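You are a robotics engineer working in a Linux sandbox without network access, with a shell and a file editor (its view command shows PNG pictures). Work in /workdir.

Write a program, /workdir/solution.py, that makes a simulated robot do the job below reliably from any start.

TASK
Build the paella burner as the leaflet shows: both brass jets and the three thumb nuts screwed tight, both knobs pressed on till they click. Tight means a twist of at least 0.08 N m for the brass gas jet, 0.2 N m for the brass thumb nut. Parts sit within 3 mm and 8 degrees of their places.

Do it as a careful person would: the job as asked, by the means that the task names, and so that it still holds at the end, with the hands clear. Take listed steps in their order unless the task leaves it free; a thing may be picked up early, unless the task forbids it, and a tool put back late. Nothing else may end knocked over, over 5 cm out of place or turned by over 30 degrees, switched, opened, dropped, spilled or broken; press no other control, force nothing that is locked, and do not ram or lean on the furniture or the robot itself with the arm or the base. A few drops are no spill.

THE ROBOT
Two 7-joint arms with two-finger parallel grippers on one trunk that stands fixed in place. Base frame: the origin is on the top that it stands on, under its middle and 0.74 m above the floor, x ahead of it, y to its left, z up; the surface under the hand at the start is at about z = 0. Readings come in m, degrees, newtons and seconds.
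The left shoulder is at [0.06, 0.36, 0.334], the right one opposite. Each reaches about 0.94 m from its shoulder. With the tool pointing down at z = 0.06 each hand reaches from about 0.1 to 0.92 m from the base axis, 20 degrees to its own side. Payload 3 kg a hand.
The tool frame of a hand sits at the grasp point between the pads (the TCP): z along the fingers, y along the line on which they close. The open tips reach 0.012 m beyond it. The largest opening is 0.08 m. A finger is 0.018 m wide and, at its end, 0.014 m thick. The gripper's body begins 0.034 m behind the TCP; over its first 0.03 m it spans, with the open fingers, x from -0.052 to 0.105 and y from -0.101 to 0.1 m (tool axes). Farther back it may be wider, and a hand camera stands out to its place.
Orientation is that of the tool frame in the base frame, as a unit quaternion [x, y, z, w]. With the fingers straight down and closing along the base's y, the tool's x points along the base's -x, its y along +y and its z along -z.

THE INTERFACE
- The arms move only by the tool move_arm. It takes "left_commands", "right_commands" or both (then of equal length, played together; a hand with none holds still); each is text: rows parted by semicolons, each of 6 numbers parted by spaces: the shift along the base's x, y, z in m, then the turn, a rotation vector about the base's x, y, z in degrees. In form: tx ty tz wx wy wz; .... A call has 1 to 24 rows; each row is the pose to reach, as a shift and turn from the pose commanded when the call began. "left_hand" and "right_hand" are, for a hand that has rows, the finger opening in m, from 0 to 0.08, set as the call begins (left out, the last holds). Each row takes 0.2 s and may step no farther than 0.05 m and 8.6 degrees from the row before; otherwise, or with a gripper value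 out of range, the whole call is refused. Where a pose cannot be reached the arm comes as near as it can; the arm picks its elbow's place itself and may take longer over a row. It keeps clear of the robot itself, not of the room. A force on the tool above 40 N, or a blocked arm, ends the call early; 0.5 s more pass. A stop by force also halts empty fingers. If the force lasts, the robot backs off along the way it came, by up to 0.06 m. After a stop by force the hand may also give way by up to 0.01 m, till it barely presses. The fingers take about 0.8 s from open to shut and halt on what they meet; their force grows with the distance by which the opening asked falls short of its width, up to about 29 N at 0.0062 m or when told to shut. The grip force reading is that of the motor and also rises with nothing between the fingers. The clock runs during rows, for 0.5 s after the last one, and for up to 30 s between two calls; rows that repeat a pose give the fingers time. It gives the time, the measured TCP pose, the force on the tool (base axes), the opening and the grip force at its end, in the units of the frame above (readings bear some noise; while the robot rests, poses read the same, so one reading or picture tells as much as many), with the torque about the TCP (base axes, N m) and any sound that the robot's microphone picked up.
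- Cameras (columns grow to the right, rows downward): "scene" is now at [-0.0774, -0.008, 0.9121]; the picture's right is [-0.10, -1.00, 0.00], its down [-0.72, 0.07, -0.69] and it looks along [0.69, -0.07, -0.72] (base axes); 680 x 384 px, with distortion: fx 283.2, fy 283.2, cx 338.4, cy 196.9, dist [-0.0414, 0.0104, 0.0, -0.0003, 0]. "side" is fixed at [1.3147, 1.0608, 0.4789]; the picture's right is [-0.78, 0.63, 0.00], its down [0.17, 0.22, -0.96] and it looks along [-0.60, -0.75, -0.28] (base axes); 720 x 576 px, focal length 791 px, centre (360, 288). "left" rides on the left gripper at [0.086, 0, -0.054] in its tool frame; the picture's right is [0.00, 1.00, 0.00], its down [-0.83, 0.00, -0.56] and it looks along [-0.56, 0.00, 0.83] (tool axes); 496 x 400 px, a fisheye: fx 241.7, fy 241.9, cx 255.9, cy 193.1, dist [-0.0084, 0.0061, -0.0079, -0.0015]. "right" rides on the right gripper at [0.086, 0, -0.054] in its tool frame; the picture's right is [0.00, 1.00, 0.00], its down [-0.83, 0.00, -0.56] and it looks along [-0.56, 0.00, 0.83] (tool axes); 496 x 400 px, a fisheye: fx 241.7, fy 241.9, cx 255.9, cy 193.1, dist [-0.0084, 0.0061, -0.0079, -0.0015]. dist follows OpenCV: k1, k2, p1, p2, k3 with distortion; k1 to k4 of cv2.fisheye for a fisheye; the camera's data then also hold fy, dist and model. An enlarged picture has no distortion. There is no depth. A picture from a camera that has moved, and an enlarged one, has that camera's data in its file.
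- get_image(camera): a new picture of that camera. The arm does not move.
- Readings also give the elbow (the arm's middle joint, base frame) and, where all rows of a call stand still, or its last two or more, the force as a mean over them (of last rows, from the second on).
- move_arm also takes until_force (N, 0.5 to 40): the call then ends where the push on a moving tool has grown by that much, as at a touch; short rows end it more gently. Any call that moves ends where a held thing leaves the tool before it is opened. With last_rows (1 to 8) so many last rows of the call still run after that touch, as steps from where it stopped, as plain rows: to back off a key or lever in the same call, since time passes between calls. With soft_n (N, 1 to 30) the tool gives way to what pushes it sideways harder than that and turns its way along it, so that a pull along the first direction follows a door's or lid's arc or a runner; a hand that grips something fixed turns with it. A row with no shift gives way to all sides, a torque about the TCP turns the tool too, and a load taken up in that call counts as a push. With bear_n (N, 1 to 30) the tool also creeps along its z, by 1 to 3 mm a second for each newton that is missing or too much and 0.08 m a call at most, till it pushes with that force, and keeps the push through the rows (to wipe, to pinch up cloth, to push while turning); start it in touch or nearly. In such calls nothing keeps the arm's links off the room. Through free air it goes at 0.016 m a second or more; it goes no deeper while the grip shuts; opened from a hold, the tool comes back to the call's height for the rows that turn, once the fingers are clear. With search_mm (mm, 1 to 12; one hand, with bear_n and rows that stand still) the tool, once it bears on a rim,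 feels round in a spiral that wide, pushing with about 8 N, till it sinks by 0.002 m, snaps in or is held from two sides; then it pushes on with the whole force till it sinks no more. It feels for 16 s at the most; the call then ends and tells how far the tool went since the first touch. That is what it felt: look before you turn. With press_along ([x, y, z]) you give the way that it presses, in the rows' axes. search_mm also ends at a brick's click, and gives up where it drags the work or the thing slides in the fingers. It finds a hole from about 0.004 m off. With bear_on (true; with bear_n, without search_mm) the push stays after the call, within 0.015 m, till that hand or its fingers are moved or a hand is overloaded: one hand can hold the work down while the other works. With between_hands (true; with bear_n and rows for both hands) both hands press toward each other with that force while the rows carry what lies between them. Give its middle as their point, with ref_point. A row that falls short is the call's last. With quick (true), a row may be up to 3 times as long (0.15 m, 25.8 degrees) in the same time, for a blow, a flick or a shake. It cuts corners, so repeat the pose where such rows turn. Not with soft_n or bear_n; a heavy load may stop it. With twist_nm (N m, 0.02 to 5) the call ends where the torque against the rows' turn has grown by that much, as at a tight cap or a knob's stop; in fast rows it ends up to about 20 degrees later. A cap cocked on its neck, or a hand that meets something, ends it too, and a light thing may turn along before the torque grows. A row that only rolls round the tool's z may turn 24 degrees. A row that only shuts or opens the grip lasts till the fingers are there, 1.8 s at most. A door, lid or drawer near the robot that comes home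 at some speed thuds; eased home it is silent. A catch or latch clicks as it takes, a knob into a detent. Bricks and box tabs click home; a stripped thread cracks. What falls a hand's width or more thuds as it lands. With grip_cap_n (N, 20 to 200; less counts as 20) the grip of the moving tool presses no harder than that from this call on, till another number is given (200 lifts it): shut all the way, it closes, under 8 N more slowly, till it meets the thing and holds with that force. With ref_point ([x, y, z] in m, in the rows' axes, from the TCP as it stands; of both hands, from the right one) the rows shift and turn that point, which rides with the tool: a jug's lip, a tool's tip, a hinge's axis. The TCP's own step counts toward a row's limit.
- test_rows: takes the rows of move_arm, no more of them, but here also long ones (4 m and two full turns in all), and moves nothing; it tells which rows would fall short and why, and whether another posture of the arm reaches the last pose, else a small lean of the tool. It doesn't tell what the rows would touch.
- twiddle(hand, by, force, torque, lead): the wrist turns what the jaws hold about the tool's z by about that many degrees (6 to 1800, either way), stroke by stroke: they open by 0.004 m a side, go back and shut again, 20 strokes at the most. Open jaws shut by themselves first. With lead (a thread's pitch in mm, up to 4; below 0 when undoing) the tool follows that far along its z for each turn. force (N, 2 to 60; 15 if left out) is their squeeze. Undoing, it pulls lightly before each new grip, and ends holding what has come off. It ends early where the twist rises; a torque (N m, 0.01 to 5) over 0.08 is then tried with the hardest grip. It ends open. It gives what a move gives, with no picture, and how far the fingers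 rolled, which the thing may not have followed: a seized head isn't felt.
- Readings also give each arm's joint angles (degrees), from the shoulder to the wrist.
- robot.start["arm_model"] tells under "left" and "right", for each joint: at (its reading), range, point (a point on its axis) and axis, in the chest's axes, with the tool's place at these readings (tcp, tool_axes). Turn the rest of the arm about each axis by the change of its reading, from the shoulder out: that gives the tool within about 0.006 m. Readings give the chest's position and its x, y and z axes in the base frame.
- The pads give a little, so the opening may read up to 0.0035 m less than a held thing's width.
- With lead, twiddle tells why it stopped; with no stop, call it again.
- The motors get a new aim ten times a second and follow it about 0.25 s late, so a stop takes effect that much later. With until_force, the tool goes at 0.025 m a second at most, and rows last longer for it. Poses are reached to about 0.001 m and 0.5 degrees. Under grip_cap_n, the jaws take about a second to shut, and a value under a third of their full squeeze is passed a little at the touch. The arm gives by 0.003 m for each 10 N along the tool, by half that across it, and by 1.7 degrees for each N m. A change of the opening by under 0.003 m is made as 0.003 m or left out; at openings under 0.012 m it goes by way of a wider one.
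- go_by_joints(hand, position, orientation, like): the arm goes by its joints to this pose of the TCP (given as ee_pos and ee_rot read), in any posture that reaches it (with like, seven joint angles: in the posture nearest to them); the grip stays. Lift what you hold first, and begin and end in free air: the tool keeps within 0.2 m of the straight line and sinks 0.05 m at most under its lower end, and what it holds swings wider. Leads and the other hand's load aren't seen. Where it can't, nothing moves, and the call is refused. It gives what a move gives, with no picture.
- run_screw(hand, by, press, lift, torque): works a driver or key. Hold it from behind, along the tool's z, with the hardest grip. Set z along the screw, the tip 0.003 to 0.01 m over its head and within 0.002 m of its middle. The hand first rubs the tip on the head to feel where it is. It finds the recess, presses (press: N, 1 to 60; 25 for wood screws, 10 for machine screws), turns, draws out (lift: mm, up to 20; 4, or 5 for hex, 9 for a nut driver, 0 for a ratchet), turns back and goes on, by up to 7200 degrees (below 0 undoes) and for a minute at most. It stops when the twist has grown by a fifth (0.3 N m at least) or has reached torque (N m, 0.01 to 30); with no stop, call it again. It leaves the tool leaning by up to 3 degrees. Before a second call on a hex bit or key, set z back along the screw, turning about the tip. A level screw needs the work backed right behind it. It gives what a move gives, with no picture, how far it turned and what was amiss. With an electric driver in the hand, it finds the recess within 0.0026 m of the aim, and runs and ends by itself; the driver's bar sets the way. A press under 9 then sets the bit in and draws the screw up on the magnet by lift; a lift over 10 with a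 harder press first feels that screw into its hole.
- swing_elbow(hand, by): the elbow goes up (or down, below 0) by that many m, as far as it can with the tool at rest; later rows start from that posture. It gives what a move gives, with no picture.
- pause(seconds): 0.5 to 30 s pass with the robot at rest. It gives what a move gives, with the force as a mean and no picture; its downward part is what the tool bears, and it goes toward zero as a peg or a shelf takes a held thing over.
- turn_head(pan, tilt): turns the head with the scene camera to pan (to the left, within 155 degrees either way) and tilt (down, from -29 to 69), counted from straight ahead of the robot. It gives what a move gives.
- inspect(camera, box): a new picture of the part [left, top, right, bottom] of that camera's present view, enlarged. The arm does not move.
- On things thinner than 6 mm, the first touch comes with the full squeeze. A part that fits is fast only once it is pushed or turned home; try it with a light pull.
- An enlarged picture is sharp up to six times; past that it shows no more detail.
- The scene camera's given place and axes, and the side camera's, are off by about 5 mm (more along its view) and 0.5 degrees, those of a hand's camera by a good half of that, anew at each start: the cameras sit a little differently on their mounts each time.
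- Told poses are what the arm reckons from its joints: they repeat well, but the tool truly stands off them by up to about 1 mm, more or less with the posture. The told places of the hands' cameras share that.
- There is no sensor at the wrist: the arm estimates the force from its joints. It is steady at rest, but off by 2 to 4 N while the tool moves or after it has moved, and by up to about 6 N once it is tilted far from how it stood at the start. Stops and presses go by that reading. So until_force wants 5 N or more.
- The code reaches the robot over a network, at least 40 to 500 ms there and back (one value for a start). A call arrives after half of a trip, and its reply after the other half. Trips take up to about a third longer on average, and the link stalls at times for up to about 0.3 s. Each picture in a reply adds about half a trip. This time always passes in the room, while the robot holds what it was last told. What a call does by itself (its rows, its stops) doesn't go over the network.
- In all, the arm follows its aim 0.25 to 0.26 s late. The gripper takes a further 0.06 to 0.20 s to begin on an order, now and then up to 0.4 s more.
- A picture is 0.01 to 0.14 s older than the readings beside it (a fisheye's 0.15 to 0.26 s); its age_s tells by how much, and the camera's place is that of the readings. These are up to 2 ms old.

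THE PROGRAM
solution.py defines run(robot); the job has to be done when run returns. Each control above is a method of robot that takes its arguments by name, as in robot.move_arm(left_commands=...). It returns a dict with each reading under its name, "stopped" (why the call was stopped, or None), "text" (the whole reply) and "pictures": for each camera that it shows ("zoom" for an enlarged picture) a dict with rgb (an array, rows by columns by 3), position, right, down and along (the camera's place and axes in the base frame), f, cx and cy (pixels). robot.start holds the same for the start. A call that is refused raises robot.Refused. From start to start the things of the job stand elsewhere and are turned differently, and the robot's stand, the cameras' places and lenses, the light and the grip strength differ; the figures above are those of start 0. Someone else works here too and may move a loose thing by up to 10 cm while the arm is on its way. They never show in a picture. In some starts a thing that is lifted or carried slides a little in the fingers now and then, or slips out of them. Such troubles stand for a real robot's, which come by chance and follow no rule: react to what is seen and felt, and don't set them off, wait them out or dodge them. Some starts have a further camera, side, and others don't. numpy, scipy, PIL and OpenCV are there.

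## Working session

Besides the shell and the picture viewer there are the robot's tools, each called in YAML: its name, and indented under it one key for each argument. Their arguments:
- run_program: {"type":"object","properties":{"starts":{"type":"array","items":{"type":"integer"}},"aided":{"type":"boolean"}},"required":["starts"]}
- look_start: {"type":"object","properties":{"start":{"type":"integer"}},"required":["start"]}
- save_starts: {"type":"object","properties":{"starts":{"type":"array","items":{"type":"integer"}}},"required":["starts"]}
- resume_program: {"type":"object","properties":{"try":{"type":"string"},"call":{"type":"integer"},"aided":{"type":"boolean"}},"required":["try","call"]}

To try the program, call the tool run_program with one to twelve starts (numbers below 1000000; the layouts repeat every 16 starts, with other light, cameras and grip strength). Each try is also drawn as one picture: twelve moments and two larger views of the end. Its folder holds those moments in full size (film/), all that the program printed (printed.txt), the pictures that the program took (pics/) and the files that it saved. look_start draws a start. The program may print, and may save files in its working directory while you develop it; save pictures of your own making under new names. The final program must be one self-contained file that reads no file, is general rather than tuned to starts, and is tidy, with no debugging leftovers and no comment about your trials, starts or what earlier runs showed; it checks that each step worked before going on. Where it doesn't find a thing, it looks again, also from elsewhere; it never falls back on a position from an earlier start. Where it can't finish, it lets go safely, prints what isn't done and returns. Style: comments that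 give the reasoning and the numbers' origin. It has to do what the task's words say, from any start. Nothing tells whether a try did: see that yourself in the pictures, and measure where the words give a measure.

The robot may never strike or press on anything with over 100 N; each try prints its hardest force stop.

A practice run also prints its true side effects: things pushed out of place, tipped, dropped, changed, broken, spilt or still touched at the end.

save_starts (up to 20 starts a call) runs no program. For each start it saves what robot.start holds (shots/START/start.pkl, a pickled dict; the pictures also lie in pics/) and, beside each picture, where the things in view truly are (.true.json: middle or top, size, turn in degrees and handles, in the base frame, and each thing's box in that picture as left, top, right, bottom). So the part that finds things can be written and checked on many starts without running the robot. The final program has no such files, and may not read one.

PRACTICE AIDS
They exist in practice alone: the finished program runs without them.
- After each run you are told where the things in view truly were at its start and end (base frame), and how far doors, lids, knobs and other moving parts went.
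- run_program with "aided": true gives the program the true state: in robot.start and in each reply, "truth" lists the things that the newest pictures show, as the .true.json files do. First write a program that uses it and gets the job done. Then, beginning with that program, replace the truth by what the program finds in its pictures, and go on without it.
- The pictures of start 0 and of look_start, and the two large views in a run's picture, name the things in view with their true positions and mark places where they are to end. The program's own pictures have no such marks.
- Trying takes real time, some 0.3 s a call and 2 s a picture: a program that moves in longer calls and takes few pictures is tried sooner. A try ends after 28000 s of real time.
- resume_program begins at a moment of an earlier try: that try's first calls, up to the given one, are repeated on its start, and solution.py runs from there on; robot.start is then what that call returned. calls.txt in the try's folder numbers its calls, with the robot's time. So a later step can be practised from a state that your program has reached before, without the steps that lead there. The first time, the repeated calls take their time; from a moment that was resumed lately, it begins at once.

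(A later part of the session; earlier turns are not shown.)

```bash
cd /workdir/src; cat a_shapes.py
```

```text
"""Builds the paella burner in the leaflet's order, guided by the two hand cameras.

Every thing has a mesh whose edges are fitted to enlarged pictures. Just before a part goes in,
it and the base are measured in the same pictures, so the errors of arm and camera cancel. It is
then lowered by touch, and looked at again once the hand has let go.

Lengths are in mm and angles in degrees; only Arm talks to the robot, in metres. A pose is a 4 x 4
matrix. A hand's frame has its origin at the TCP, z up the fingers, y along the line on which they
close and x pointing away from the camera.
"""
import functools
from dataclasses import dataclass

import cv2
import numpy as np
from numpy.linalg import inv, norm
from scipy.spatial import ConvexHull, cKDTree
from scipy.spatial.transform import Rotation


# ---------------------------------------------------------------------------------------- poses

def turn(vector):
    return Rotation.from_rotvec(vector, degrees=True).as_matrix()


def rotvec(matrix):
    return Rotation.from_matrix(matrix[:3, :3]).as_rotvec(degrees=True)


def frame(at=(0, 0, 0), yaw=0, lean=(0, 0, 0)):
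    """The pose that is turned by yaw about the vertical, then leant by a rotation vector."""
    pose = np.eye(4)
    pose[:3, :3] = turn(lean) @ turn((0, 0, yaw))
    pose[:3, 3] = at
    return pose


def lean_of(pose):
    axis = np.cross((0, 0, 1), pose[:3, 2])
    size = norm(axis)
    return axis / size * np.degrees(np.arctan2(size, pose[2, 2])) if size > 1e-9 else np.zeros(3)


def yaw_of(pose):
    upright = turn(-lean_of(pose)) @ pose[:3, :3]
    return np.degrees(np.arctan2(upright[1, 0], upright[0, 0]))


def raised(pose, height):
    return frame((0, 0, height)) @ pose


def apply(pose, points):
    return points @ pose[:3, :3].T + pose[:3, 3]


def polar(radius, angle, z=0):
    return np.array([radius * np.cos(np.radians(angle)), radius * np.sin(np.radians(angle)), z])


def wrap(angle):
    return (angle + 180) % 360 - 180


# --------------------------------------------------------------------------------------- meshes

def loft(loops, closed=False):
    """The solid (corners, triangles) skinned over loops of equal length; closed makes a ring."""
    loops = np.asarray(loops, float)
    m, n = loops.shape[:2]
    i, j = np.mgrid[:m if closed else m - 1, :n].reshape(2, -1)
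    a, b = i * n + j, i * n + (j + 1) % n
    c, d = (b + n) % (m * n), (a + n) % (m * n)
    corners, faces = loops.reshape(-1, 3), np.r_[np.c_[a, b, c], np.c_[a, c, d]]
    if not closed:
        k, last, hub = np.arange(n), (m - 1) * n, np.full(n, m * n)
        corners = np.r_[corners, loops[[0, -1]].mean(1)]
        faces = np.r_[faces, np.c_[hub, (k + 1) % n, k],
                      np.c_[hub + 1, last + k, last + (k + 1) % n]]
    outward = np.linalg.det(corners[faces]).sum() > 0
    return corners, faces if outward else faces[:, ::-1]


def lathe(profile, at=(0, 0, 0), sides=28, closed=False):
    """A solid of revolution from (radius, z) pairs."""
    angles = np.arange(sides) * 360 / sides
    return loft([[polar(r, a, z) + at for a in angles] for r, z in profile], closed)


def oblong(half_x, half_y, z, at=(0, 0, 0), yaw=0):
    loop = [(half_x, half_y, z), (-half_x, half_y, z), (-half_x, -half_y, z), (half_x, -half_y, z)]
    return apply(frame(at, yaw), np.array(loop))


def block(half_x, half_y, bottom, top, at=(0, 0, 0), yaw=0):
    return loft([oblong(half_x, half_y, z, at, yaw) for z in (bottom, top)])


class Shape:
    """A triangle mesh. Its apparent width may be off by the share slack, an edge by play mm."""

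    def __init__(self, solids, slack=0.001, play=0.3):
        starts = np.cumsum([0] + [len(corners) for corners, _ in solids])
        self.corners = np.concatenate([corners for corners, _ in solids])
        self.faces = np.concatenate([faces + start for (_, faces), start in zip(solids, starts)])
        self.slack, self.play = slack, play
        low, high = self.corners.min(0), self.corners.max(0)
        self.middle = (low + high) / 2
        self.radius = norm(self.corners - self.middle, axis=1).max()
        triangles = self.corners[self.faces]
        self.centres = triangles.mean(1)
        self.areas = np.cross(triangles[:, 1] - triangles[:, 0], triangles[:, 2] - triangles[:, 0])
        # The solids are closed, so sorting lists every edge twice in a row, once for each face.
        pairs = np.sort(self.faces[:, [0, 1, 1, 2, 2, 0]].reshape(-1, 2), axis=1)
        order = np.lexsort(pairs.T)
        self.edges, self.sides = pairs[order][::2], (order // 3).reshape(-1, 2)
        normals = self.areas / norm(self.areas, axis=1, keepdims=True)
        # Facets that meet at under 28 degrees stand for a smooth surface and show no line.
        self.sharp = normals[self.sides].prod(1).sum(1) < np.cos(np.radians(28))

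    def cloud(self):
        """Points about 3 mm apart along all edges, for keeping clear of the shape."""
        points = np.concatenate([np.linspace(a, b, int(norm(b - a) / 2) + 2)
                                 for a, b in self.corners[self.edges]])
        points = points[np.argsort(-points[:, 2])]
        return points[np.unique(np.round(points / 3), axis=0, return_index=True)[1]]

    def facing(self, eye):
        return ((eye - self.centres) * self.areas).sum(1)


# -------------------------------------------------------------------------------------- the kit
# The kit's sizes were measured in enlarged pictures, to about 0.2 mm. The base's frame lies on
# the table under the middle of the disc, with x toward the valve box.

STUDS = ((40, -30), (88, 30))           # radius and bearing, of the small and the large ring
POSTS = (300, 60, 180)                  # bearings, at radius 122
GUARDS = (0, 120, 240)                  # bearings, at radius 135, with pins 33 degrees each way
SPINDLES = ((174, -35), (174, 35))


def base_shape():
    rim = [polar(145.9, a) for a in np.linspace(24.5, 335.5, 80)]
    rim = np.array(rim + [(160, -60.5, 0), (160, 60.5, 0)])
    solids = [loft([rim, rim + (0, 0, 8), 0.986 * rim + (0, 0, 10)])]
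    # The valve box is 52 x 130 x 36.4, with its edges rounded by 4.
    arc = np.linspace(0, 90, 5)
    hubs = oblong(22, 60.8, 0, (173.9, 0, 0))
    levels = [(4, 0)] + [(0.1 + 3.9 * np.cos(a), 32.4 + 4 * np.sin(a)) for a in np.radians(arc)]
    solids.append(loft([[hub + polar(r, 90 * k + a, z) for k, hub in enumerate(hubs) for a in arc]
                        for r, z in levels]))
    for spot in SPINDLES:
        solids.append(lathe([(3.45, 36.4), (3.45, 46.2), (2.35, 48.4)], (*spot, 0), 20))
    for radius, bearing in STUDS:
        at = polar(radius, bearing)
        solids.append(lathe([(11.5, 10), (11.5, 16.15), (10.65, 17)], at))
        solids.append(lathe([(2.9, 17), (2.9, 24.9), (2, 26)], at, 20))
        socket = [(9.85, 10), (9.85, 46.5), (9.35, 47), (6.95, 47), (5.7, 45.8), (5.7, 33)]
        solids += [lathe(socket, polar(radius, bearing + a)) for a in (120, 240)]
    for bearing in POSTS:
        at = polar(122, bearing)
        solids.append(lathe([(10.9, 10), (10.9, 64), (9.9, 65)], at))
        solids.append(block(5.5, 5.5, 65, 76.4, at, bearing))
        solids.append(lathe([(3, 76.4), (3, 87.4), (2, 89)], at, 20))
    for bearing in GUARDS:
        pin = [(3, 10), (3, 27.3), (1.4, 30)]
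        solids += [lathe(pin, polar(135, bearing + a), 20) for a in (-33, 33)]
    return Shape(solids, slack=0.0003)


def ring_shapes(radius, ports):
    """The ring, the same without its ports, and its feet alone. x points to the spigot."""
    section = [(radius + x, 21 + z) for x, z, _ in (polar(8.9, a) for a in range(0, 360, 18))]
    tube = [lathe(section, sides=72, closed=True)]
    feet = [lathe([(10.8, 0), (11.65, 0.9), (11.65, 13)], (radius, 0, 0)),
            lathe([(15, 13), (15, 25), (14, 26)], (radius, 0, 0))]
    for bearing in (120, 240):
        feet.append(lathe([(4.8, 0), (4.8, 12)], polar(radius, bearing), 16))
        feet.append(lathe([(8.6, 12), (8.6, 16)], polar(radius, bearing), 16))
    dots = [lathe([(1.15, 29.8), (1.15, 30)], polar(radius, 360 * k / ports), 8)
            for k in range(ports)]
    return Shape(tube + feet + dots), Shape(tube + feet), Shape(feet)


def rest_shape():
    """The origin lies under the square hole, and x points to the tall block."""
    head = loft([oblong(h, h, z) for h, z in ((6.4, 0), (11.75, 0), (11.75, 11.6), (6.4, 11.6))],
                closed=True)
    sections = ((11.75, 11.75, 11.4), (37.6, 37.6, 11.4), (40, 39.9, 35.4), (65.6, 69.6, 35.4))
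    arm = loft([[(foot, -5.8, 0), (foot, 5.8, 0), (top, 5.8, z), (top, -5.8, z)]
                for foot, top, z in sections])
    return Shape([head, arm], slack=0.003)


def along_guard(angle):
    """The shift and turn along a guard's arc, which is one of radius 135."""
    return frame(polar(135, angle) - (135, 0, 0), angle)


def guard_shapes():
    """The guard, and its sleeves alone. The origin lies under its middle; x is the convex side."""
    section = np.array(((-1.55, 0, 0), (1.55, 0, 0), (1.55, 0, 70), (-1.55, 0, 70)))
    plate = loft([apply(along_guard(a), section) for a in np.linspace(-30.6, 30.6, 25)])
    tube = [(3.65, 0), (7.15, 0), (7.15, 29.2), (3.65, 29.2)]
    sleeves = [lathe(tube, along_guard(a)[:3, 3], closed=True) for a in (-33, 33)]
    return Shape([plate] + sleeves), Shape(sleeves)


# Jet, nut and knob have flutes 6 % deep: they get their mean radius, and slack for the rest.
JET_SHAPE = Shape([lathe([(7.3, 0), (7.35, 13.8), (2.95, 20), (0.9, 20), (0.9, 19)])], slack=0.02)
NUT_SHAPE = Shape([lathe([(8, 0), (8, 3.5), (11.6, 3.5), (12.6, 4.7), (12.6, 13.8), (11.5, 15),
                          (4.15, 15), (3.33, 14.2), (3.33, 8)], sides=36)], slack=0.003)
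KNOB_SHAPE = Shape([lathe([(15.9, 0), (14.9, 19), (12.7, 21)], sides=36)], slack=0.008, play=0.5)
COLLAR_SHAPE = Shape([lathe([(12.5, 0), (16, 0), (16.5, 0.5), (16.5, 36.5), (16, 37), (13.5, 37),
                             (12.5, 36)], sides=36, closed=True)], slack=0.002)
BASE_SHAPE = base_shape()


@dataclass(eq=False)
class Grasp:
    pose: np.ndarray        # of the hand, in the part's frame
    width: float            # between the pads
    firm: bool = True       # good for fitting the part, not just for moving it aside

    @property
    def wide(self):
        return self.width + 8


@dataclass(eq=False)
class Kind:
    name: str
    shape: Shape
    colour: str
    seats: list             # where such parts end, in the base's frame
    entry: float            # height over the seat at which the part is clear of the base
    grasps: list
    symmetry: int = 360     # a turn by this much about its axis changes nothing
    catch: float = 0        # height over the seat at which a thread or a clip takes it
    screws: bool = False
    feet: tuple = ((0, 0, 0),)      # the points that have to meet something on the base
    rough: Shape = None     # the shape without fine detail, for a first fit
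    twins: list = None      # moves, in its own frame, after which it looks nearly the same
    key: Shape = None       # the little that tells these apart

    def __post_init__(self):
        self.rough = self.rough or self.shape

    @property
    def round(self):
        return self.symmetry < 360


def all_round(height, width):
    return [Grasp(frame((0, 0, height), yaw), width) for yaw in range(0, 360, 10)]


def both_ways(at, yaw, width, firm=True):
    return [Grasp(frame(at, yaw + half), width, firm) for half in (0, 180)]


def ring_kind(name, stud, ports):
    radius, bearing = stud
    shape, rough, key = ring_shapes(radius, ports)
    # The boss over the spigot has the only upright walls, which keep the ring from drooping.
    return Kind(name, shape, 'dark', [frame((0, 0, 35), bearing)], 12,
                both_ways((radius, 0, 26.5), 90, 30),
                feet=[polar(radius, a) for a in (0, 120, 240)], rough=rough,
                twins=[frame(yaw=a) for a in range(0, 360, 3)], key=key)


def guard_kind():
    shape, key = guard_shapes()
    grasps = [grasp for a in (0, -5, 5)
              for grasp in both_ways(along_guard(a)[:3, 3] + (0, 0, 64), a + 90, 3)]
    return Kind('wind guard', shape, 'steel', [frame(polar(135, a, 10), a) for a in GUARDS], 20,
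                grasps, feet=[along_guard(a)[:3, 3] for a in (-33, 33)],
                twins=[along_guard(a) for a in np.arange(-20, 20.1, 0.8)], key=key)


# In the leaflet's order.
KINDS = (
    Kind('jet', JET_SHAPE, 'brass', [frame(polar(r, a, 17)) for r, a in STUDS], 9,
         all_round(16, 14.5), symmetry=10, catch=3, screws=True),
    Kind('air collar', COLLAR_SHAPE, 'steel', [frame(polar(r, a, 10)) for r, a in STUDS], 27,
         all_round(34, 33), symmetry=90),
    ring_kind('small ring', STUDS[0], 28),
    ring_kind('large ring', STUDS[1], 61),
    # Held by its head, with the block away from the camera, a rest hides neither hole nor post.
    # Held by the block's top it could pivot, but there the palm clears a guard that stands near.
    Kind('pan rest', rest_shape(), 'dark', [frame(polar(122, a, 66), a + 180) for a in POSTS], 23,
         [Grasp(frame((0, 0, 14.5)), 23.5)] + both_ways((52, 0, 38.5), 0, 12, firm=False)
         + both_ways((54.6, 0, 38.5), 90, 30, firm=False)),
    Kind('thumb nut', NUT_SHAPE, 'brass', [frame(polar(122, a, 77.5)) for a in POSTS], 12,
         all_round(16.5, 24), symmetry=10, catch=5.5, screws=True),
    guard_kind(),
    Kind('knob', KNOB_SHAPE, 'red', [frame((*spot, 36.4)) for spot in SPINDLES], 12,
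         all_round(18, 30.5), symmetry=10, catch=1.5),
)
```

```bash
cd /workdir/src; cat b_vision.py c_arm.py
```

```text
# --------------------------------------------------------------------------------------- seeing

def gripper_shape(opening):
    """What the fingers and the palm hide from the hand's own camera."""
    fingers = [loft([oblong(9.5, 8, -10, (0, side * (opening / 2 + 7.5), 0)),
                     oblong(10, 9, 9, (0, side * (opening / 2 + 8.5), 0)),
                     oblong(13, 15, 37, (0, side * (opening / 2 + 14.5), 0))]) for side in (-1, 1)]
    return Shape(fingers + [block(27, 105, 35, 80)])


class View:
    """An enlarged picture from a hand's camera, with the hand's pose at that moment."""

    def __init__(self, picture, hand, mount, opening):
        self.rgb, self.hand, self.mount = picture['rgb'], hand, mount
        self.f = picture['f']
        self.centre = np.array([picture['cx'], picture['cy']]) - 0.5
        self.size = np.array(self.rgb.shape[1::-1])
        self.gripper = (gripper_shape(opening), hand)
        # The square root evens out the grain, and lifts edges that lie in the shade.
        self.levels = [cv2.GaussianBlur(16 * np.sqrt(self.rgb.astype(np.float32) + 4), (0, 0), 0.8)]
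        for _ in range(4):
            self.levels.append(cv2.pyrDown(self.levels[-1]))
        self.floors = [max(1.5, 2.5 * np.median(norm(np.diff(level, axis=1), axis=2)) / 3 ** 0.5)
                       for level in self.levels]
        self.nearness = functools.cache(self.nearness)

    @property
    def camera(self):
        return self.hand @ self.mount

    def project(self, points):
        """Pixels and depths."""
        camera = self.camera
        local = (points - camera[:3, 3]) @ camera[:3, :3]
        return local[..., :2] / np.maximum(local[..., 2:], 1) * self.f + self.centre, local[..., 2]

    def shows(self, points, margin=4):
        pixels, depths = self.project(points)
        return ((pixels > margin) & (pixels < self.size - 1 - margin)).all(-1) & (depths > 20)

    def scale(self, point):
        """Pixels per mm at that point."""
        return self.f / max(self.project(point)[1], 20)

    def hidden(self, points, bodies):
        """Which points lie more than a mm behind one of these (shape, pose)."""
        pixels, depths = self.project(points)
        result = np.zeros(len(points), bool)
        for shape, pose in bodies if len(points) else ():
            corners, ranges = self.project(apply(pose, shape.corners))
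            faces = shape.faces[shape.facing(apply(inv(pose), self.camera[:3, 3])) > 0]
            low, high, near = corners[faces].min(1), corners[faces].max(1), ranges[faces].min(1)
            keep = ((near > 5) & (near < depths.max()) & (high > pixels.min(0)).all(1)
                    & (low < pixels.max(0)).all(1))
            faces, low, high = faces[keep], low[keep], high[keep]
            u, v = pixels[:, :1], pixels[:, 1:]
            i, j = np.nonzero((u >= low[:, 0]) & (u <= high[:, 0])
                              & (v >= low[:, 1]) & (v <= high[:, 1]))
            arms = corners[faces[j]] - pixels[i, None]
            a, b = arms[:, [1, 2, 0]], arms[:, [2, 0, 1]]
            shares = a[..., 0] * b[..., 1] - a[..., 1] * b[..., 0]
            shares /= shares.sum(1, keepdims=True) + 1e-12
            covered = (shares / ranges[faces[j]]).sum(1) * (depths[i] - 1.2) > 1
            result[i[(shares >= 0).all(1) & covered]] = True
        return result

    def outline(self, shape, pose, others=(), spacing=4.0):
        """Points on the shape's visible contours and creases, and their normals in the picture."""
        corners = apply(pose, shape.corners)
        pixels, depths = self.project(corners)
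        first, second = (shape.facing(apply(inv(pose), self.camera[:3, 3])) > 0)[shape.sides].T
        edges = shape.edges[(first != second) | (shape.sharp & first & second)]
        ends = pixels[edges]
        edges = edges[(depths[edges] > 20).all(1) & (ends.max(1) > 0).all(1)
                      & (ends.min(1) < self.size).all(1)]
        runs = pixels[edges[:, 1]] - pixels[edges[:, 0]]
        lengths = norm(runs, axis=1)
        marks = np.r_[0, np.cumsum(lengths)]
        along = np.arange(spacing / 2, marks[-1], spacing)
        k = np.searchsorted(marks, along) - 1
        share = ((along - marks[k]) / lengths[k])[:, None]
        points = corners[edges[k, 0]] * (1 - share) + corners[edges[k, 1]] * share
        normals = runs[k, ::-1] * (-1, 1) / lengths[k, None]
        keep = self.shows(points)
        keep[keep] = ~self.hidden(points[keep], [(shape, pose), self.gripper, *others])
        return points[keep], normals[keep]

    def edges_near(self, pixels, normals, reach):
        """Offset along each normal to the likeliest edge within reach pixels, and its strength."""
        level = int(np.clip(np.ceil(np.log2(reach / 7)), 0, 4))
        pixels, reach = pixels / 2 ** level, reach / 2 ** level
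        steps = np.arange(-reach - 1.5, reach + 1.51, 0.5)
        profile = 0
        for aside in (-1.5, 0, 1.5):
            line = pixels + aside * normals[:, ::-1] * (-1, 1)
            where = (line[:, None] + steps[:, None] * normals[:, None]).astype(np.float32)
            profile = profile + cv2.remap(self.levels[level], where, None, cv2.INTER_CUBIC,
                                          borderMode=cv2.BORDER_REPLICATE) / 3
        slope = norm(profile[:, 2:] - profile[:, :-2], axis=2) / 3 ** 0.5
        before, here, after, steps = slope[:, :-2], slope[:, 1:-1], slope[:, 2:], steps[2:-2]
        peaks = (here >= before) & (here > after) & (here > self.floors[level])
        merit = peaks * np.sqrt(here) * np.exp(-0.5 * (steps / (0.6 * reach)) ** 2)
        best = np.arange(len(pixels)), merit.argmax(1)
        a, b, c = before[best], here[best], after[best]
        offsets = steps[best[1]] + 0.25 * (a - c) / np.minimum(a - 2 * b + c, -1e-6)
        return offsets * 2 ** level, b * peaks[best]

    def nearness(self, level):
        """For eight directions, how near each pixel is to an edge that faces that way."""
        image = self.levels[level]
        dx, dy = (cv2.Sobel(image, cv2.CV_32F, *order) for order in ((1, 0), (0, 1)))
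        floor = 8 * self.floors[level]                      # Sobel's kernel sums to 8
        edges = cv2.Canny(dx.astype(np.int16), dy.astype(np.int16), floor, 1.6 * floor,
                          L2gradient=True) > 0
        facing = np.degrees(np.arctan2((2 * dx * dy).sum(2), (dx * dx - dy * dy).sum(2)))
        gaps = [cv2.distanceTransform(np.uint8(~(edges & (abs(wrap(facing - 45 * k)) < 45))),
                                      cv2.DIST_L2, 3) for k in range(8)]
        return np.exp(-0.5 * (np.minimum(gaps, 20) / 1.8) ** 2)

    def colours(self):
        """Masks of the kit's colours, with the light table taken for grey."""
        image = cv2.GaussianBlur(self.rgb.astype(np.float32), (0, 0), 1) + 6
        light = image.sum(2) >= np.percentile(image.sum(2), 60)
        r, g, b = np.moveaxis(image / np.median(image[light], axis=0), 2, 0)
        red, blue = r > 1.35 * g, b > 1.45 * r
        brass = ~red & (np.minimum(r, g) > 1.25 * b)
        steel = ~(red | blue | brass)
        glare = (self.rgb.max(2) > 235) & (g > 1.2)         # bleaches a face of any colour
        return {'red': red | glare, 'blue': blue, 'brass': brass | glare, 'steel': steel,
                'dark': ~(red | brass) & (g < 0.62)}

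    def surface(self, shape, pose, count):
        """Points spread evenly over what the camera sees of the shape."""
        seen = np.maximum(shape.facing(apply(inv(pose), self.camera[:3, 3])), 0)
        faces = np.searchsorted(np.cumsum(seen), (np.arange(count) + 0.5) / count * seen.sum())
        return apply(pose, shape.centres[faces])

    def read(self, image, points, *layer, level=0):
        """The values of an image at these points; 0 outside it."""
        pixels = self.project(points)[0]
        inside = ((pixels >= 0) & (pixels <= self.size - 1)).all(-1)
        limit = np.array(image.shape[:-3:-1]) - 1
        u, v = np.moveaxis(np.clip(pixels / 2 ** level + 0.5, 0, limit).astype(int), -1, 0)
        return image[(*layer, v, u)] * inside

    def colour_share(self, shape, pose, colour, others=()):
        points = self.surface(shape, pose, 60)
        points = points[self.shows(points) & ~self.hidden(points, [self.gripper, *others])]
        return self.read(self.colours[colour], points).mean() if len(points) else 0.0

    def match(self, shape, pose, shifts, step, others=(), colour=None):
        """For each shift of the pose, the share of its outline that lies near fitting edges."""
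        scale = self.scale(apply(pose, shape.middle))
        level = int(np.clip(np.round(np.log2(step * scale / 3)), 0, 4))
        points, normals = self.outline(shape, pose, others, max(3, shape.radius * scale / 20))
        scores = np.zeros(len(shifts))
        if len(points) < 8:
            return scores
        ways = np.round(np.degrees(np.arctan2(normals[:, 1], normals[:, 0])) / 22.5).astype(int) % 8
        alive = np.arange(len(shifts))
        if colour:
            surface = self.surface(shape, pose, 6) + shifts[:, None]
            alive = alive[self.read(self.colours[colour], surface).mean(1) >= 0.5]
        # A few points weed out nine shifts in ten, and the rest are scored in full.
        for count in (20, 160):
            some = np.unique(np.linspace(0, len(points) - 1, count).astype(int))
            alive = alive[np.argsort(-scores[alive])[:None if count == 20 else len(shifts) // 10 + 50]]
            scores[:] = 0
            scores[alive] = self.read(self.nearness(level), points[some] + shifts[alive, None],
                                      ways[some], level=level).mean(1)
        return scores


def levers(gradients, points, axes):
    """How residuals change with shifts along these axes and turns about them."""
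    spin = np.radians(np.cross(points - axes[:3, 3], gradients))
    return np.c_[gradients @ axes[:3, :3], spin @ axes[:3, :3]]


def nudged(pose, change, axes):
    """The pose after a shift along these axes and a turn about them."""
    return axes @ frame(change[:3], 0, change[3:6]) @ inv(axes) @ pose


def fit(shape, pose, views, spread, reaches, others=(), axes=None, mount_spread=(1e-6,) * 6):
    """Pulls the shape's outline onto the edges in the views.

    spread tells how far the pose may be off: three shifts and three turns along axes, which are
    upright at the shape's origin if not given. Edges are sought within each of reaches (mm) in
    turn. With mount_spread, the camera's mount is corrected as well, in place. Returns the pose
    and the share of the outline that then lies on an edge, or None for it if too little shows.
    """
    axes = frame(pose[:3, 3]) if axes is None else axes
    stiffness = 1 / np.r_[spread, mount_spread, shape.slack] ** 2
    total = np.zeros(13)
    quality = None
    for reach in reaches:
        rows, offsets, weights, widths, tolerances = [], [], [], [], []
        for view in views:
            points, normals = view.outline(shape, pose, others, 3 if shape.radius < 30 else 5)
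            if len(points) < 10:
                continue
            pixels, depths = view.project(points)
            scale = view.f / np.median(depths)
            width = max(reach * scale, 2.5)
            offset, strength = view.edges_near(pixels, normals, width)
            slant = (normals * (pixels - view.centre)).sum(1)
            gradients = np.c_[normals * view.f, -slant] / depths[:, None] @ view.camera[:3, :3].T
            swell = (apply(inv(pose), points) * (1, 1, 0)) @ pose[:3, :3].T
            rows.append(np.c_[levers(gradients, points, axes), -levers(gradients, points, view.camera),
                              (gradients * swell).sum(1)])
            offsets.append(offset)
            # Neighbouring points err alike, so each counts as good to 2 pixels or 0.4 mm only.
            weights.append(strength / (strength + 4) / max(2, 0.4 * scale) ** 2)
            widths.append(np.full(len(points), 0.3 * width))
            tolerances.append(np.full(len(points), max(1, shape.play * scale)))
        if not rows:
            return pose, None
        rows, offsets, weights, widths, tolerances = map(
            np.concatenate, (rows, offsets, weights, widths, tolerances))
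        change = np.zeros(13)
        for softness in (3, 2, 1.5, 1, 1, 1):
            trust = weights / (1 + ((offsets - rows @ change) / (softness * widths)) ** 2) ** 2
            change = np.linalg.solve(rows.T @ (rows * trust[:, None]) + np.diag(stiffness),
                                     rows.T @ (trust * offsets) - stiffness * total)
        total[:12] += change[:12]
        pose = nudged(pose, change, axes)
        if max(mount_spread) > 1e-6:
            views[0].mount[:] = views[0].mount @ frame(change[6:9], 0, change[9:12])
        quality = ((weights > 0) & (abs(offsets - rows @ change) < tolerances)).mean()
    return pose, quality


def best_fit(shape, starts, views, spread, reaches, others=(), axes=None):
    """The best of the fits from these starts, which are tried till one is beyond doubt."""
    best = starts[0], 0
    for start in starts:
        pose, quality = fit(shape, start, views, spread, reaches, others, axes)
        best = max(best, (pose, quality or 0), key=lambda result: result[1])
        if best[1] > 0.8:
            break
    return best


# --------------------------------------------------------------------------------------- an arm

class Snag(Exception):
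    """A step went wrong; it is begun anew from what can be seen."""


# The hand's outline as boxes (x from, x to, |y| from, |y| to, lowest z), which are open upward
# as the hand comes from above. A finger's |y| counts from its pad.
FINGER_BOXES = np.array([(-9, 9, 0, 14, -12), (-11, 11, 0, 27, 9)], float)
PALM_BOXES = np.array([(-26, 26, 0, 103, 35), (-33, 33, 0, 103, 52), (0, 54, 0, 18, 45),
                       (-107, 0, 0, 18, 49)], float)


def clearance(hand, grasp, cloud):
    """The least gap between the cloud and a hand that opens and shuts for this grasp."""
    shut, wide = grasp.width, grasp.wide
    points = apply(inv(hand), cloud)
    # What lies lower than the fingertips, or inside the part between them, is never in the way.
    x, y, z = points[(points[:, 2] > -14) & (norm(points[:, :2], axis=1) > shut / 2)].T
    boxes = np.r_[FINGER_BOXES + (0, 0, shut / 2, wide / 2, 0), PALM_BOXES].T[..., None]
    gaps = (np.maximum(boxes[0] - x, x - boxes[1]), np.maximum(boxes[2] - abs(y), abs(y) - boxes[3]),
            boxes[4] - z)
    return np.sqrt((np.maximum(gaps, 0) ** 2).sum(0).min(initial=1e4))


class Arm:
    def __init__(self, robot, side):
        self.robot, self.side = robot, side
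        self.sign = 1 if side == 'left' else -1
        self.shoulder = np.array([60, 360 * self.sign])
        # Out of the other hand's way, but not so near the shoulder that the elbow has to swing out.
        self.home = frame((620, 520 * self.sign, 260), -45 * self.sign)
        self.heard, self.asked, self.calibrated = '', None, False
        self.note(robot.start)
        self.aim = self.pose            # where the present command makes the hand settle
        self.lens = robot.start['pictures'][side]
        self.told_mount = inv(self.pose) @ self.camera_in(self.lens)
        self.mount = self.told_mount.copy()

    @staticmethod
    def camera_in(picture):
        camera = frame(1000 * np.array(picture['position']))
        axes = np.c_[picture['right'], picture['down'], picture['along']]
        camera[:3, :3] = Rotation.from_matrix(axes).as_matrix()
        return camera

    def note(self, reply):
        self.pose = frame(1000 * np.array(reply[self.side + '_ee_pos']))
        self.pose[:3, :3] = Rotation.from_quat(reply[self.side + '_ee_rot']).as_matrix() * (-1, 1, -1)
        self.opening = 1000 * reply[self.side + '_grip_width']
        self.joints = reply[self.side + '_joint angles']
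        self.heard += ''.join(line for line in reply['text'].splitlines() if line.startswith('heard'))

    def call(self, name, **arguments):
        try:
            reply = getattr(self.robot, name)(**arguments)
        except self.robot.Refused as refusal:
            raise Snag(f'{name} was refused: {refusal}') from None
        if self.side + '_ee_pos' in reply:
            self.note(reply)
        return reply

    def wrist(self, hand):
        """The wrist's distance and bearing from the shoulder, and the last joint's angle."""
        out = apply(hand, np.array((0, 0, 210)))[:2] - self.shoulder
        bearing = np.degrees(np.arctan2(out[1], out[0]))
        return norm(out), bearing, wrap(self.sign * (yaw_of(hand) - bearing) + 45) - 45

    def ease(self, hand):
        """How far the pose lies within the arm's limits, in mm or degrees; below 0 it is outside."""
        distance, _, roll = self.wrist(hand)
        # With the fingers down the arm reaches 800 mm; its last joint runs from -209 to 119.
        return min((785 - distance) / 3, distance - 250, roll + 205, 115 - roll)

    def swing(self, start, goal):
        """The turn from one pose to the other, the way round that the last joint allows."""
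        (_, b0, r0), (_, b1, r1) = self.wrist(start), self.wrist(goal)
        return b1 - b0 + self.sign * (r1 - r0)

    def lift_elbow(self):
        """The elbow creeps sideways from move to move. With the upper arm forward it can be undone."""
        if self.joints[1] > 10 and abs(self.joints[2]) > 15:
            self.call('swing_elbow', hand=self.side, by=0.3)
            self.aim = self.pose

    def play(self, poses, opening=None, **options):
        """Runs through the poses. Returns why the robot stopped early, or None."""
        if opening not in (None, self.asked):
            options[self.side + '_hand'], self.asked = opening / 1000, opening
        for first in range(0, len(poses), 22):
            chunk, start = poses[first:first + 22], self.aim
            rows = [np.r_[(pose - start)[:3, 3] / 1000, rotvec(pose @ inv(start))] for pose in chunk]
            options[self.side + '_commands'] = '; '.join(
                ' '.join(f'{value:.5f}' for value in row) for row in rows)
            stopped = self.call('move_arm', **options)['stopped']
            self.aim = self.pose if stopped else chunk[-1]
            if stopped:
                self.asked = None if self.asked else self.asked     # it may have halted the fingers
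                return stopped
        return None

    def line(self, goal, step):
        """The poses of a straight move. A row may turn by 8.6 degrees, or roll by 24."""
        start, swing = self.aim, self.swing(self.aim, goal)
        shift, lean = (goal - start)[:3, 3], lean_of(goal) - lean_of(start)
        rolls = norm(shift) < 2 and norm(lean) < 0.5
        count = max(norm(shift) / step, (abs(swing) + norm(lean)) / (20 if rolls else 8), 1)
        return [frame(start[:3, 3] + s * shift, yaw_of(start) + s * swing, lean_of(start) + s * lean)
                for s in np.linspace(0, 1, int(np.ceil(count)) + 1)[1:]]

    def move(self, goal, step=45, settle=False, opening=None, guard=None):
        """A move through free air; guard is the force (N) at which it gives up."""
        # The arm follows 0.25 s late and a picture is as old again: three more rows cover both.
        poses = self.line(goal, step) + [goal] * (3 if settle else 0)
        stopped = self.play(poses, opening, **({'until_force': guard} if guard else {}))
        if stopped:
            raise Snag(f'the {self.side} hand was stopped: {stopped}')
        miss = (self.pose - goal)[:3, 3]
        if norm(miss) > 8:
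            raise Snag(f'the {self.side} hand fell short by {norm(miss):.0f} mm')
        if settle:
            # Friction scatters the resting place by 0.3 mm, so only a part of the miss is bias.
            self.aim = nudged(goal, 0.3 * np.r_[miss, rotvec(self.pose @ inv(goal))], frame(goal[:3, 3]))

    def feel(self, goal, force, step=1.5):
        """Moves slowly toward the goal, till the force has grown by that much. True at a touch."""
        start = self.aim
        if not self.play(self.line(goal, step), until_force=force):
            return False
        # After such a stop the command stays on its line, as far along it as the hand got.
        way = (goal - start)[:3, 3] / norm((goal - start)[:3, 3])
        self.aim = frame(way * (way @ (self.pose - start)[:3, 3])) @ start
        return True

    def grip(self, opening):
        self.play([self.aim], opening)

    def look(self, point, radius):
        """An enlarged picture of what lies within radius of the point."""
        local = apply(inv(self.pose @ self.mount), point)
        across = np.linalg.svd(local[None])[2][1:]
        rays = local + np.array([polar(radius, a)[:2] for a in range(0, 360, 30)]) @ across
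        off_axis = np.arctan2(norm(rays[:, :2], axis=1), rays[:, 2])
        pixels = (rays[:, :2] * (self.lens['f'] * off_axis / norm(rays[:, :2], axis=1))[:, None]
                  + (self.lens['cx'], self.lens['cy']))
        size = np.array(self.lens['rgb'].shape[1::-1]) - 1
        low = np.clip(pixels.min(0), 0, size - 40)
        high = np.clip(pixels.max(0), low + 40, size)
        picture = self.call('inspect', camera=self.side,
                            box=[int(v) for v in (*low, *high)])['pictures']['zoom']
        # The picture's axes are given more finely than the hand's own reading.
        hand = self.camera_in(picture) @ inv(self.told_mount)
        hand[:3, 3] = self.pose[:3, 3]
        return View(picture, hand, self.mount, self.opening)
```

```bash
cd /workdir/src; sed -n 1,330p d_job.py
```

```text
# -------------------------------------------------------------------------------------- the job

TALLEST = 101       # the top of a mounted pan rest
TRAY = 4            # the height of a tray's floor
HOVER = 35          # from this far above its grasp the hand sees a part well and touches nothing
# The share of an outline that lies on edges is 0.7 or more for a thing in plain view, and up to
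# 0.55 for a look-alike. Where the thing is known to be, less will do.
SURE, GOOD = 0.62, 0.42
# Views down on these spots cover the table between the leaflet and the front edge.
STATIONS = [(x, y) for y in (0, -200, 200, -420, 420) for x in (450, 630)]
# The leaflet stands on an easel whose foot ends before x = 335 and which leans back by 30 degrees.
EASEL = np.array([(335 - 0.58 * z, y, z) for z in range(0, 270, 10) for y in range(-450, 400, 10)])


@dataclass(eq=False)
class Part:
    kind: Kind
    pose: np.ndarray            # on the table; in the hand's or the base's frame if held or built
    view: View = None           # the last view from above that showed it
    quality: float = 1

    @property
    def middle(self):
        return apply(self.pose, self.kind.shape.middle)

    @property
    def cloud(self):
        return apply(self.pose, self.kind.shape.cloud)


@dataclass
class Plan:
    merit: float
    arm: Arm
    part: Part
    grasp: Grasp
    target: np.ndarray          # in the base's frame
    seat: int = None            # None where the part is only set down on the way
    fastened: bool = False
    doubted: bool = False       # a look for it on its seat has failed once

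    @property
    def gripped(self):
        """Whether the shut fingers stand as far apart as they should; the pads give by 3.5 mm."""
        return max(self.grasp.width - 4, 0.5) < self.arm.opening < self.grasp.width + 2.5


def best_of(plans):
    return max(filter(None, plans), key=lambda plan: plan.merit, default=None)


def misfit(kind, pose, goal):
    """How far the feet and the top are from where they belong."""
    points = np.array([*kind.feet, (0, 0, 2 * kind.shape.middle[2])])
    return norm(apply(pose, points) - apply(goal, points), axis=1).max()


class Job:
    def __init__(self, robot):
        self.arms = [Arm(robot, 'right'), Arm(robot, 'left')]
        self.base = None
        self.loose, self.built = [], {}         # built is keyed by (kind, seat)
        self.held = None                        # the plan under way, once its part is in the hand
        self.placed = None                      # the same, once the part was left on its seat
        self.hints = []                         # where parts went missing
        self.trays = []                         # outlines of floor that is known to be flat
        self.snags = 0                          # since the last part went in

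    # ------------------------------------------------------------------------- what is where

    def bodies(self, but=None):
        """(shape, pose) of everything that stands on the table."""
        poses = [(part, self.base @ part.pose) for part in self.built.values()]
        poses += [(part, part.pose) for part in self.loose]
        return [(BASE_SHAPE, self.base)] + [(part.kind.rough, pose)
                                            for part, pose in poses if part is not but]

    def cloud(self, near, radius, but=None):
        points = np.concatenate([EASEL] + [apply(pose, shape.cloud)
                                           for shape, pose in self.bodies(but)])
        return points[norm(points[:, :2] - near[:2], axis=1) < radius]

    def open_seats(self, kind):
        return [seat for seat in range(len(kind.seats)) if (kind, seat) not in self.built]

    def missing(self, kind):
        return len(self.open_seats(kind)) - sum(part.kind is kind for part in self.loose)

    @property
    def due(self):
        """The kinds that are still to go in."""
        return [kind for kind in KINDS if self.open_seats(kind)]

    def holds(self, arm):
        return self.held is not None and self.held.arm is arm

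    def nearer_arm(self, spot):
        return min(self.arms, key=lambda arm: norm(arm.shoulder - spot[:2]))

    # ------------------------------------------------------------------------- getting about

    def rise(self, arm):
        """Lifts the hand straight up till it and its load are above everything; gives that height."""
        hang = max(12, -self.held.part.cloud[:, 2].min()) if self.holds(arm) else 12
        height = TALLEST + 17 + hang
        if arm.aim[2, 3] < height - 2:
            arm.move(raised(arm.aim, height - arm.aim[2, 3]), step=25)
        return height

    def park(self, arm):
        if norm((arm.aim - arm.home)[:3, 3]) > 10:
            self.rise(arm)
            arm.move(arm.home)

    def travel(self, arm, goal, opening=None):
        """Up, across and down to the goal, with the other hand out of the way."""
        self.park(self.arms[arm is self.arms[0]])
        if norm((goal - arm.aim)[:2, 3]) > 5 or abs(arm.swing(arm.aim, goal)) > 5:
            drop = self.rise(arm) - goal[2, 3]
            arm.lift_elbow()
            if drop < 2:
                arm.move(goal, settle=True, opening=opening)
                return
            arm.move(raised(goal, drop), opening=opening)
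        if goal[2, 3] < arm.aim[2, 3]:
            arm.move(goal, step=5, settle=True, opening=opening, guard=12)
        else:
            arm.move(goal, step=15, settle=True, opening=opening)

    def overlook(self, arm, spot, height, radius, aside=45):
        """A view from above; aside turns the hand from the middle of its last joint's range."""
        out = np.array(spot[:2]) - arm.shoulder
        at = arm.shoulder + out * min(1, 740 / norm(out))
        yaw = np.degrees(np.arctan2(out[1], out[0])) + arm.sign * (aside - 45)
        self.travel(arm, frame((*at, height), yaw), opening=80)
        return arm.look(np.array((*spot[:2], 15)), radius)

    # ------------------------------------------------------------------------ finding things

    @staticmethod
    def candidates(view, shape, colour, stances, spot, radius, step):
        """The poses around the spot that match the view best, each with a place of its own."""
        shifts = np.mgrid[-radius:radius:step, -radius:radius:step, :1].reshape(3, -1).T
        found = []
        for stance in stances:
            pose = frame((*spot[:2], 0)) @ stance
            scores = view.match(shape, pose, shifts, step, colour=colour)
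            for _ in range(6):
                best = scores.argmax()
                found.append((scores[best], frame(shifts[best]) @ pose))
                scores[norm(shifts - shifts[best], axis=1) < 12] = 0
        chosen = []
        for score, pose in sorted(found, key=lambda item: -item[0]):
            if score > 0.35 and len(chosen) < 10 and not any(
                    norm((pose - other)[:3, 3]) < 8 and norm(rotvec(pose @ inv(other))) < 20
                    for other in chosen):
                chosen.append(pose)
        return chosen

    def find_base(self):
        """Looks where the base was last, or in the middle of the table, and then all over."""
        stances = [frame(yaw=yaw) for yaw in range(0, 360, 5)]
        for spot in [(520, 0) if self.base is None else self.base[:2, 3]] + STATIONS:
            arm = min(self.arms, key=lambda arm: (self.holds(arm), norm(arm.shoulder - spot)))
            view = self.overlook(arm, spot, 320, 260)
            starts = [] if self.base is None else [frame((*self.base[:2, 3], 0), yaw_of(self.base))]
            for pose in starts + self.candidates(view, BASE_SHAPE, 'blue', stances, spot, 150, 5)[:3]:
                load = [(part.kind.shape, pose @ part.pose) for part in self.built.values()]
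                pose, quality = fit(BASE_SHAPE, pose, [view], (5, 5, 3, 0.5, 0.5, 3), (8, 5, 3, 2, 1), load)
                if (quality or 0) > SURE:
                    self.base = frame((*pose[:2, 3], 0), yaw_of(pose))
                    return
        raise Snag('the base was not found')

    def calibrate(self, arm):
        """Finds how the camera really sits on the hand, from views of the base all round."""
        views = [self.overlook(arm, self.base[:2, 3], height, radius, aside)
                 for height, radius, aside in ((250, 190, 105), (140, 130, 35), (250, 190, -35),
                                               (140, 130, -105))]
        base, quality = fit(BASE_SHAPE, self.base, views, (5, 5, 0.01, 0.01, 0.01, 2),
                            (8, 5, 3, 2, 1.2, 0.8, 0.8), mount_spread=(3, 3, 3, 0.5, 0.5, 0.5))
        if (quality or 0) < SURE:
            arm.mount[:] = arm.told_mount
            raise Snag(f'the {arm.side} camera could not be calibrated')
        self.base, arm.calibrated = base, True

    def measure_loose(self, kind, pose, views, reach, but=None, rises=(0,)):
        """Fits a part that stands by itself; None if too little shows, False if it is not there."""
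        others = self.bodies(but)
        spread = np.array((3, 3, 2, 0.5, 0.5, 1e-6 if kind.round else 3))
        level = frame(pose[:3, 3], yaw_of(pose))
        pose, quality = best_fit(kind.rough, [raised(level, rise) for rise in rises], views, spread,
                                 (reach, reach * 0.6, 1.5), others)
        if quality and kind.key:
            pose = max((pose @ twin for twin in kind.twins), key=lambda twin: views[-1].match(
                kind.key, twin, np.zeros((1, 3)), 1.5, [(kind.rough, twin)])[0])
        pose, quality = fit(kind.shape, pose, views, spread, (1.5, 1, 0.7), others)
        if quality is None:
            return None
        colour = views[-1].colour_share(kind.shape, pose, kind.colour, others)
        return Part(kind, pose, views[-1], quality) if quality > GOOD and colour > 0.4 else False

    def vacant(self, shape, pose):
        """Whether the shape stands clear of all that is known."""
        known = cKDTree(self.cloud(pose[:3, 3], 250))
        return (known.query(apply(pose, shape.cloud))[0] < 2.5).mean() < 0.1

    def detect(self, kind, view, spot, radius):
        """Adds the parts of this kind that the view shows and that are not yet known."""
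        shape = kind.rough
        step = 5 if kind.shape.radius > 60 else 10
        yaws = [0] if kind.round or kind.rough is not kind.shape else range(0, 360, step)
        stances = [frame((0, 0, TRAY), yaw_of(self.base) + yaw) for yaw in yaws]
        found = []
        for pose in self.candidates(view, shape, kind.colour, stances, spot, radius, 2.5):
            if self.vacant(shape, pose):
                found.append(self.measure_loose(kind, pose, [view], 3.5))
        for part in sorted(filter(None, found), key=lambda part: -part.quality):
            if part.quality > SURE and self.missing(kind) and self.vacant(shape, part.pose):
                self.loose.append(part)

    def forget(self, part):
        self.loose.remove(part)
        self.hints.append(part.middle[:2])

    def survey(self, arm, spot, height, radius, aside=45):
        """Looks down on the spot: checks the known parts there, and seeks the missing ones."""
        view = self.overlook(arm, spot, height, radius, aside)
        for part in list(self.loose):
            if view.shows(part.middle, margin=20):
                seen = self.measure_loose(part.kind, part.pose, [view], 3, but=part)
                if seen:
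                    part.pose, part.view = seen.pose, view
                elif seen is False:
                    self.forget(part)
        # Large parts first: they hide and mimic the small ones.
        for kind in sorted(KINDS, key=lambda kind: -kind.shape.radius):
            if self.missing(kind):
                self.detect(kind, view, spot, radius * 1.2)

    def find_parts(self):
        """Looks where parts went missing, then all over the table, and again from the other side."""
        for spots in (self.hints[::-1], STATIONS):
            for aside in (45, -90):
                for spot in spots:
                    if any(map(self.missing, KINDS)):
                        self.survey(self.nearer_arm(spot), spot, 220, 150, aside)
        if not any(map(self.missing, KINDS)):
            self.hints = []
        if not self.trays:
            # A tray is convex, so it is flat all over the hull of the parts that lie on it.
            sides = [[part.cloud[:, :2] for part in self.loose
                      if sign * apply(inv(self.base), part.middle)[1] > 0] for sign in (-1, 1)]
            self.trays = [ConvexHull(np.concatenate(side)) for side in sides if side]

    # ------------------------------------------------------------------------------ planning

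    def rate(self, arm, part, pose):
        """For each grasp on the part at this pose, the hand's least margin to things and limits."""
        kind = part.kind
        watch = apply(pose, kind.shape.middle)
        cloud = self.cloud(watch, 130 + kind.shape.radius, part)
        merits = []
        for grasp in kind.grasps:
            hand = pose @ grasp.pose
            merit = min(arm.ease(hand), 7)
            if merit > 0:
                merit = min(merit, clearance(hand, grasp, cloud) - 1)
            if merit > 0:
                # It counts for half where something tall stands between the camera and the part.
                eye = (raised(hand, HOVER) @ arm.mount)[:3, 3]
                way = (watch - eye) / norm(watch - eye)
                ahead = cloud[(cloud - watch) @ way < -20]
                blind = norm(np.cross(ahead - eye, way), axis=1).min(initial=99) < 8
                merit *= (1 - abs(arm.wrist(hand)[2]) / 2000) / (2 if blind else 1)
            merits.append(merit)
        return np.array(merits)

    def pair(self, arm, part, goal, seat=None):
        """The best way for the arm to take the part to the goal, a pose on the table."""
        kind = part.kind
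        if self.held:
            taking = np.array([7.0 * (self.holds(arm) and grasp is self.held.grasp)
                               for grasp in kind.grasps])
        else:
            taking = self.rate(arm, part, part.pose)
        if seat is not None:
            taking *= [grasp.firm for grasp in kind.grasps]
        if taking.max() <= 0:
            return None
        placing = self.rate(arm, part, goal)
        if kind.screws and seat is not None:
            # The hand needs room to turn it by 60 degrees from there.
            placing = np.min([np.roll(placing, k) for k in range(7)], axis=0)
        i, j = np.indices((len(taking), len(placing)))
        same = 10 * (i - j) % kind.symmetry == 0 if kind.round else i == j
        least = np.minimum(taking[i], placing[j])
        merits = same * (least > 0) * (least + (taking[i] + placing[j]) / 20)
        if not kind.round:
            merits *= 1 - i // 2 / 20           # the first pair of grasps is the best balanced
        i, j = np.unravel_index(merits.argmax(), merits.shape)
        if merits[i, j] <= 0:
            return None
        target = inv(self.base) @ goal @ kind.grasps[j].pose @ inv(kind.grasps[i].pose)
        # All else being equal, the hand on the part's own side does it.
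        return Plan(merits[i, j] * (1.15 if arm is self.nearer_arm(part.middle) else 1), arm, part,
                    kind.grasps[i], target, seat)

    def direct_plan(self, parts):
        """The best way to bring one of these parts to the first seat that any of them can reach."""
        kind = parts[0].kind
        for seat in self.open_seats(kind):
            plan = best_of(self.pair(arm, part, self.base @ kind.seats[seat], seat)
                           for part in parts for arm in self.arms)
            if plan:
                return plan
        return None

    def berths(self, part):
        """Free poses for the part, spread over the trays, the roomiest first."""
        kind, found, chosen = part.kind, [], []
        around = cKDTree(self.cloud(self.base[:2, 3], 900, part)[:, :2])
        for tray in self.trays:
            (x0, y0), (x1, y1) = tray.min_bound, tray.max_bound
            grid = np.mgrid[x0:x1:10, y0:y1:10].reshape(2, -1).T
            for yaw in range(0, 360, 360 if kind.round else 45):
                pose = frame(yaw=yaw_of(self.base) + yaw) @ frame(kind.shape.middle * (-1, -1, 0))
                points = apply(pose, kind.shape.cloud)[:, :2]
```

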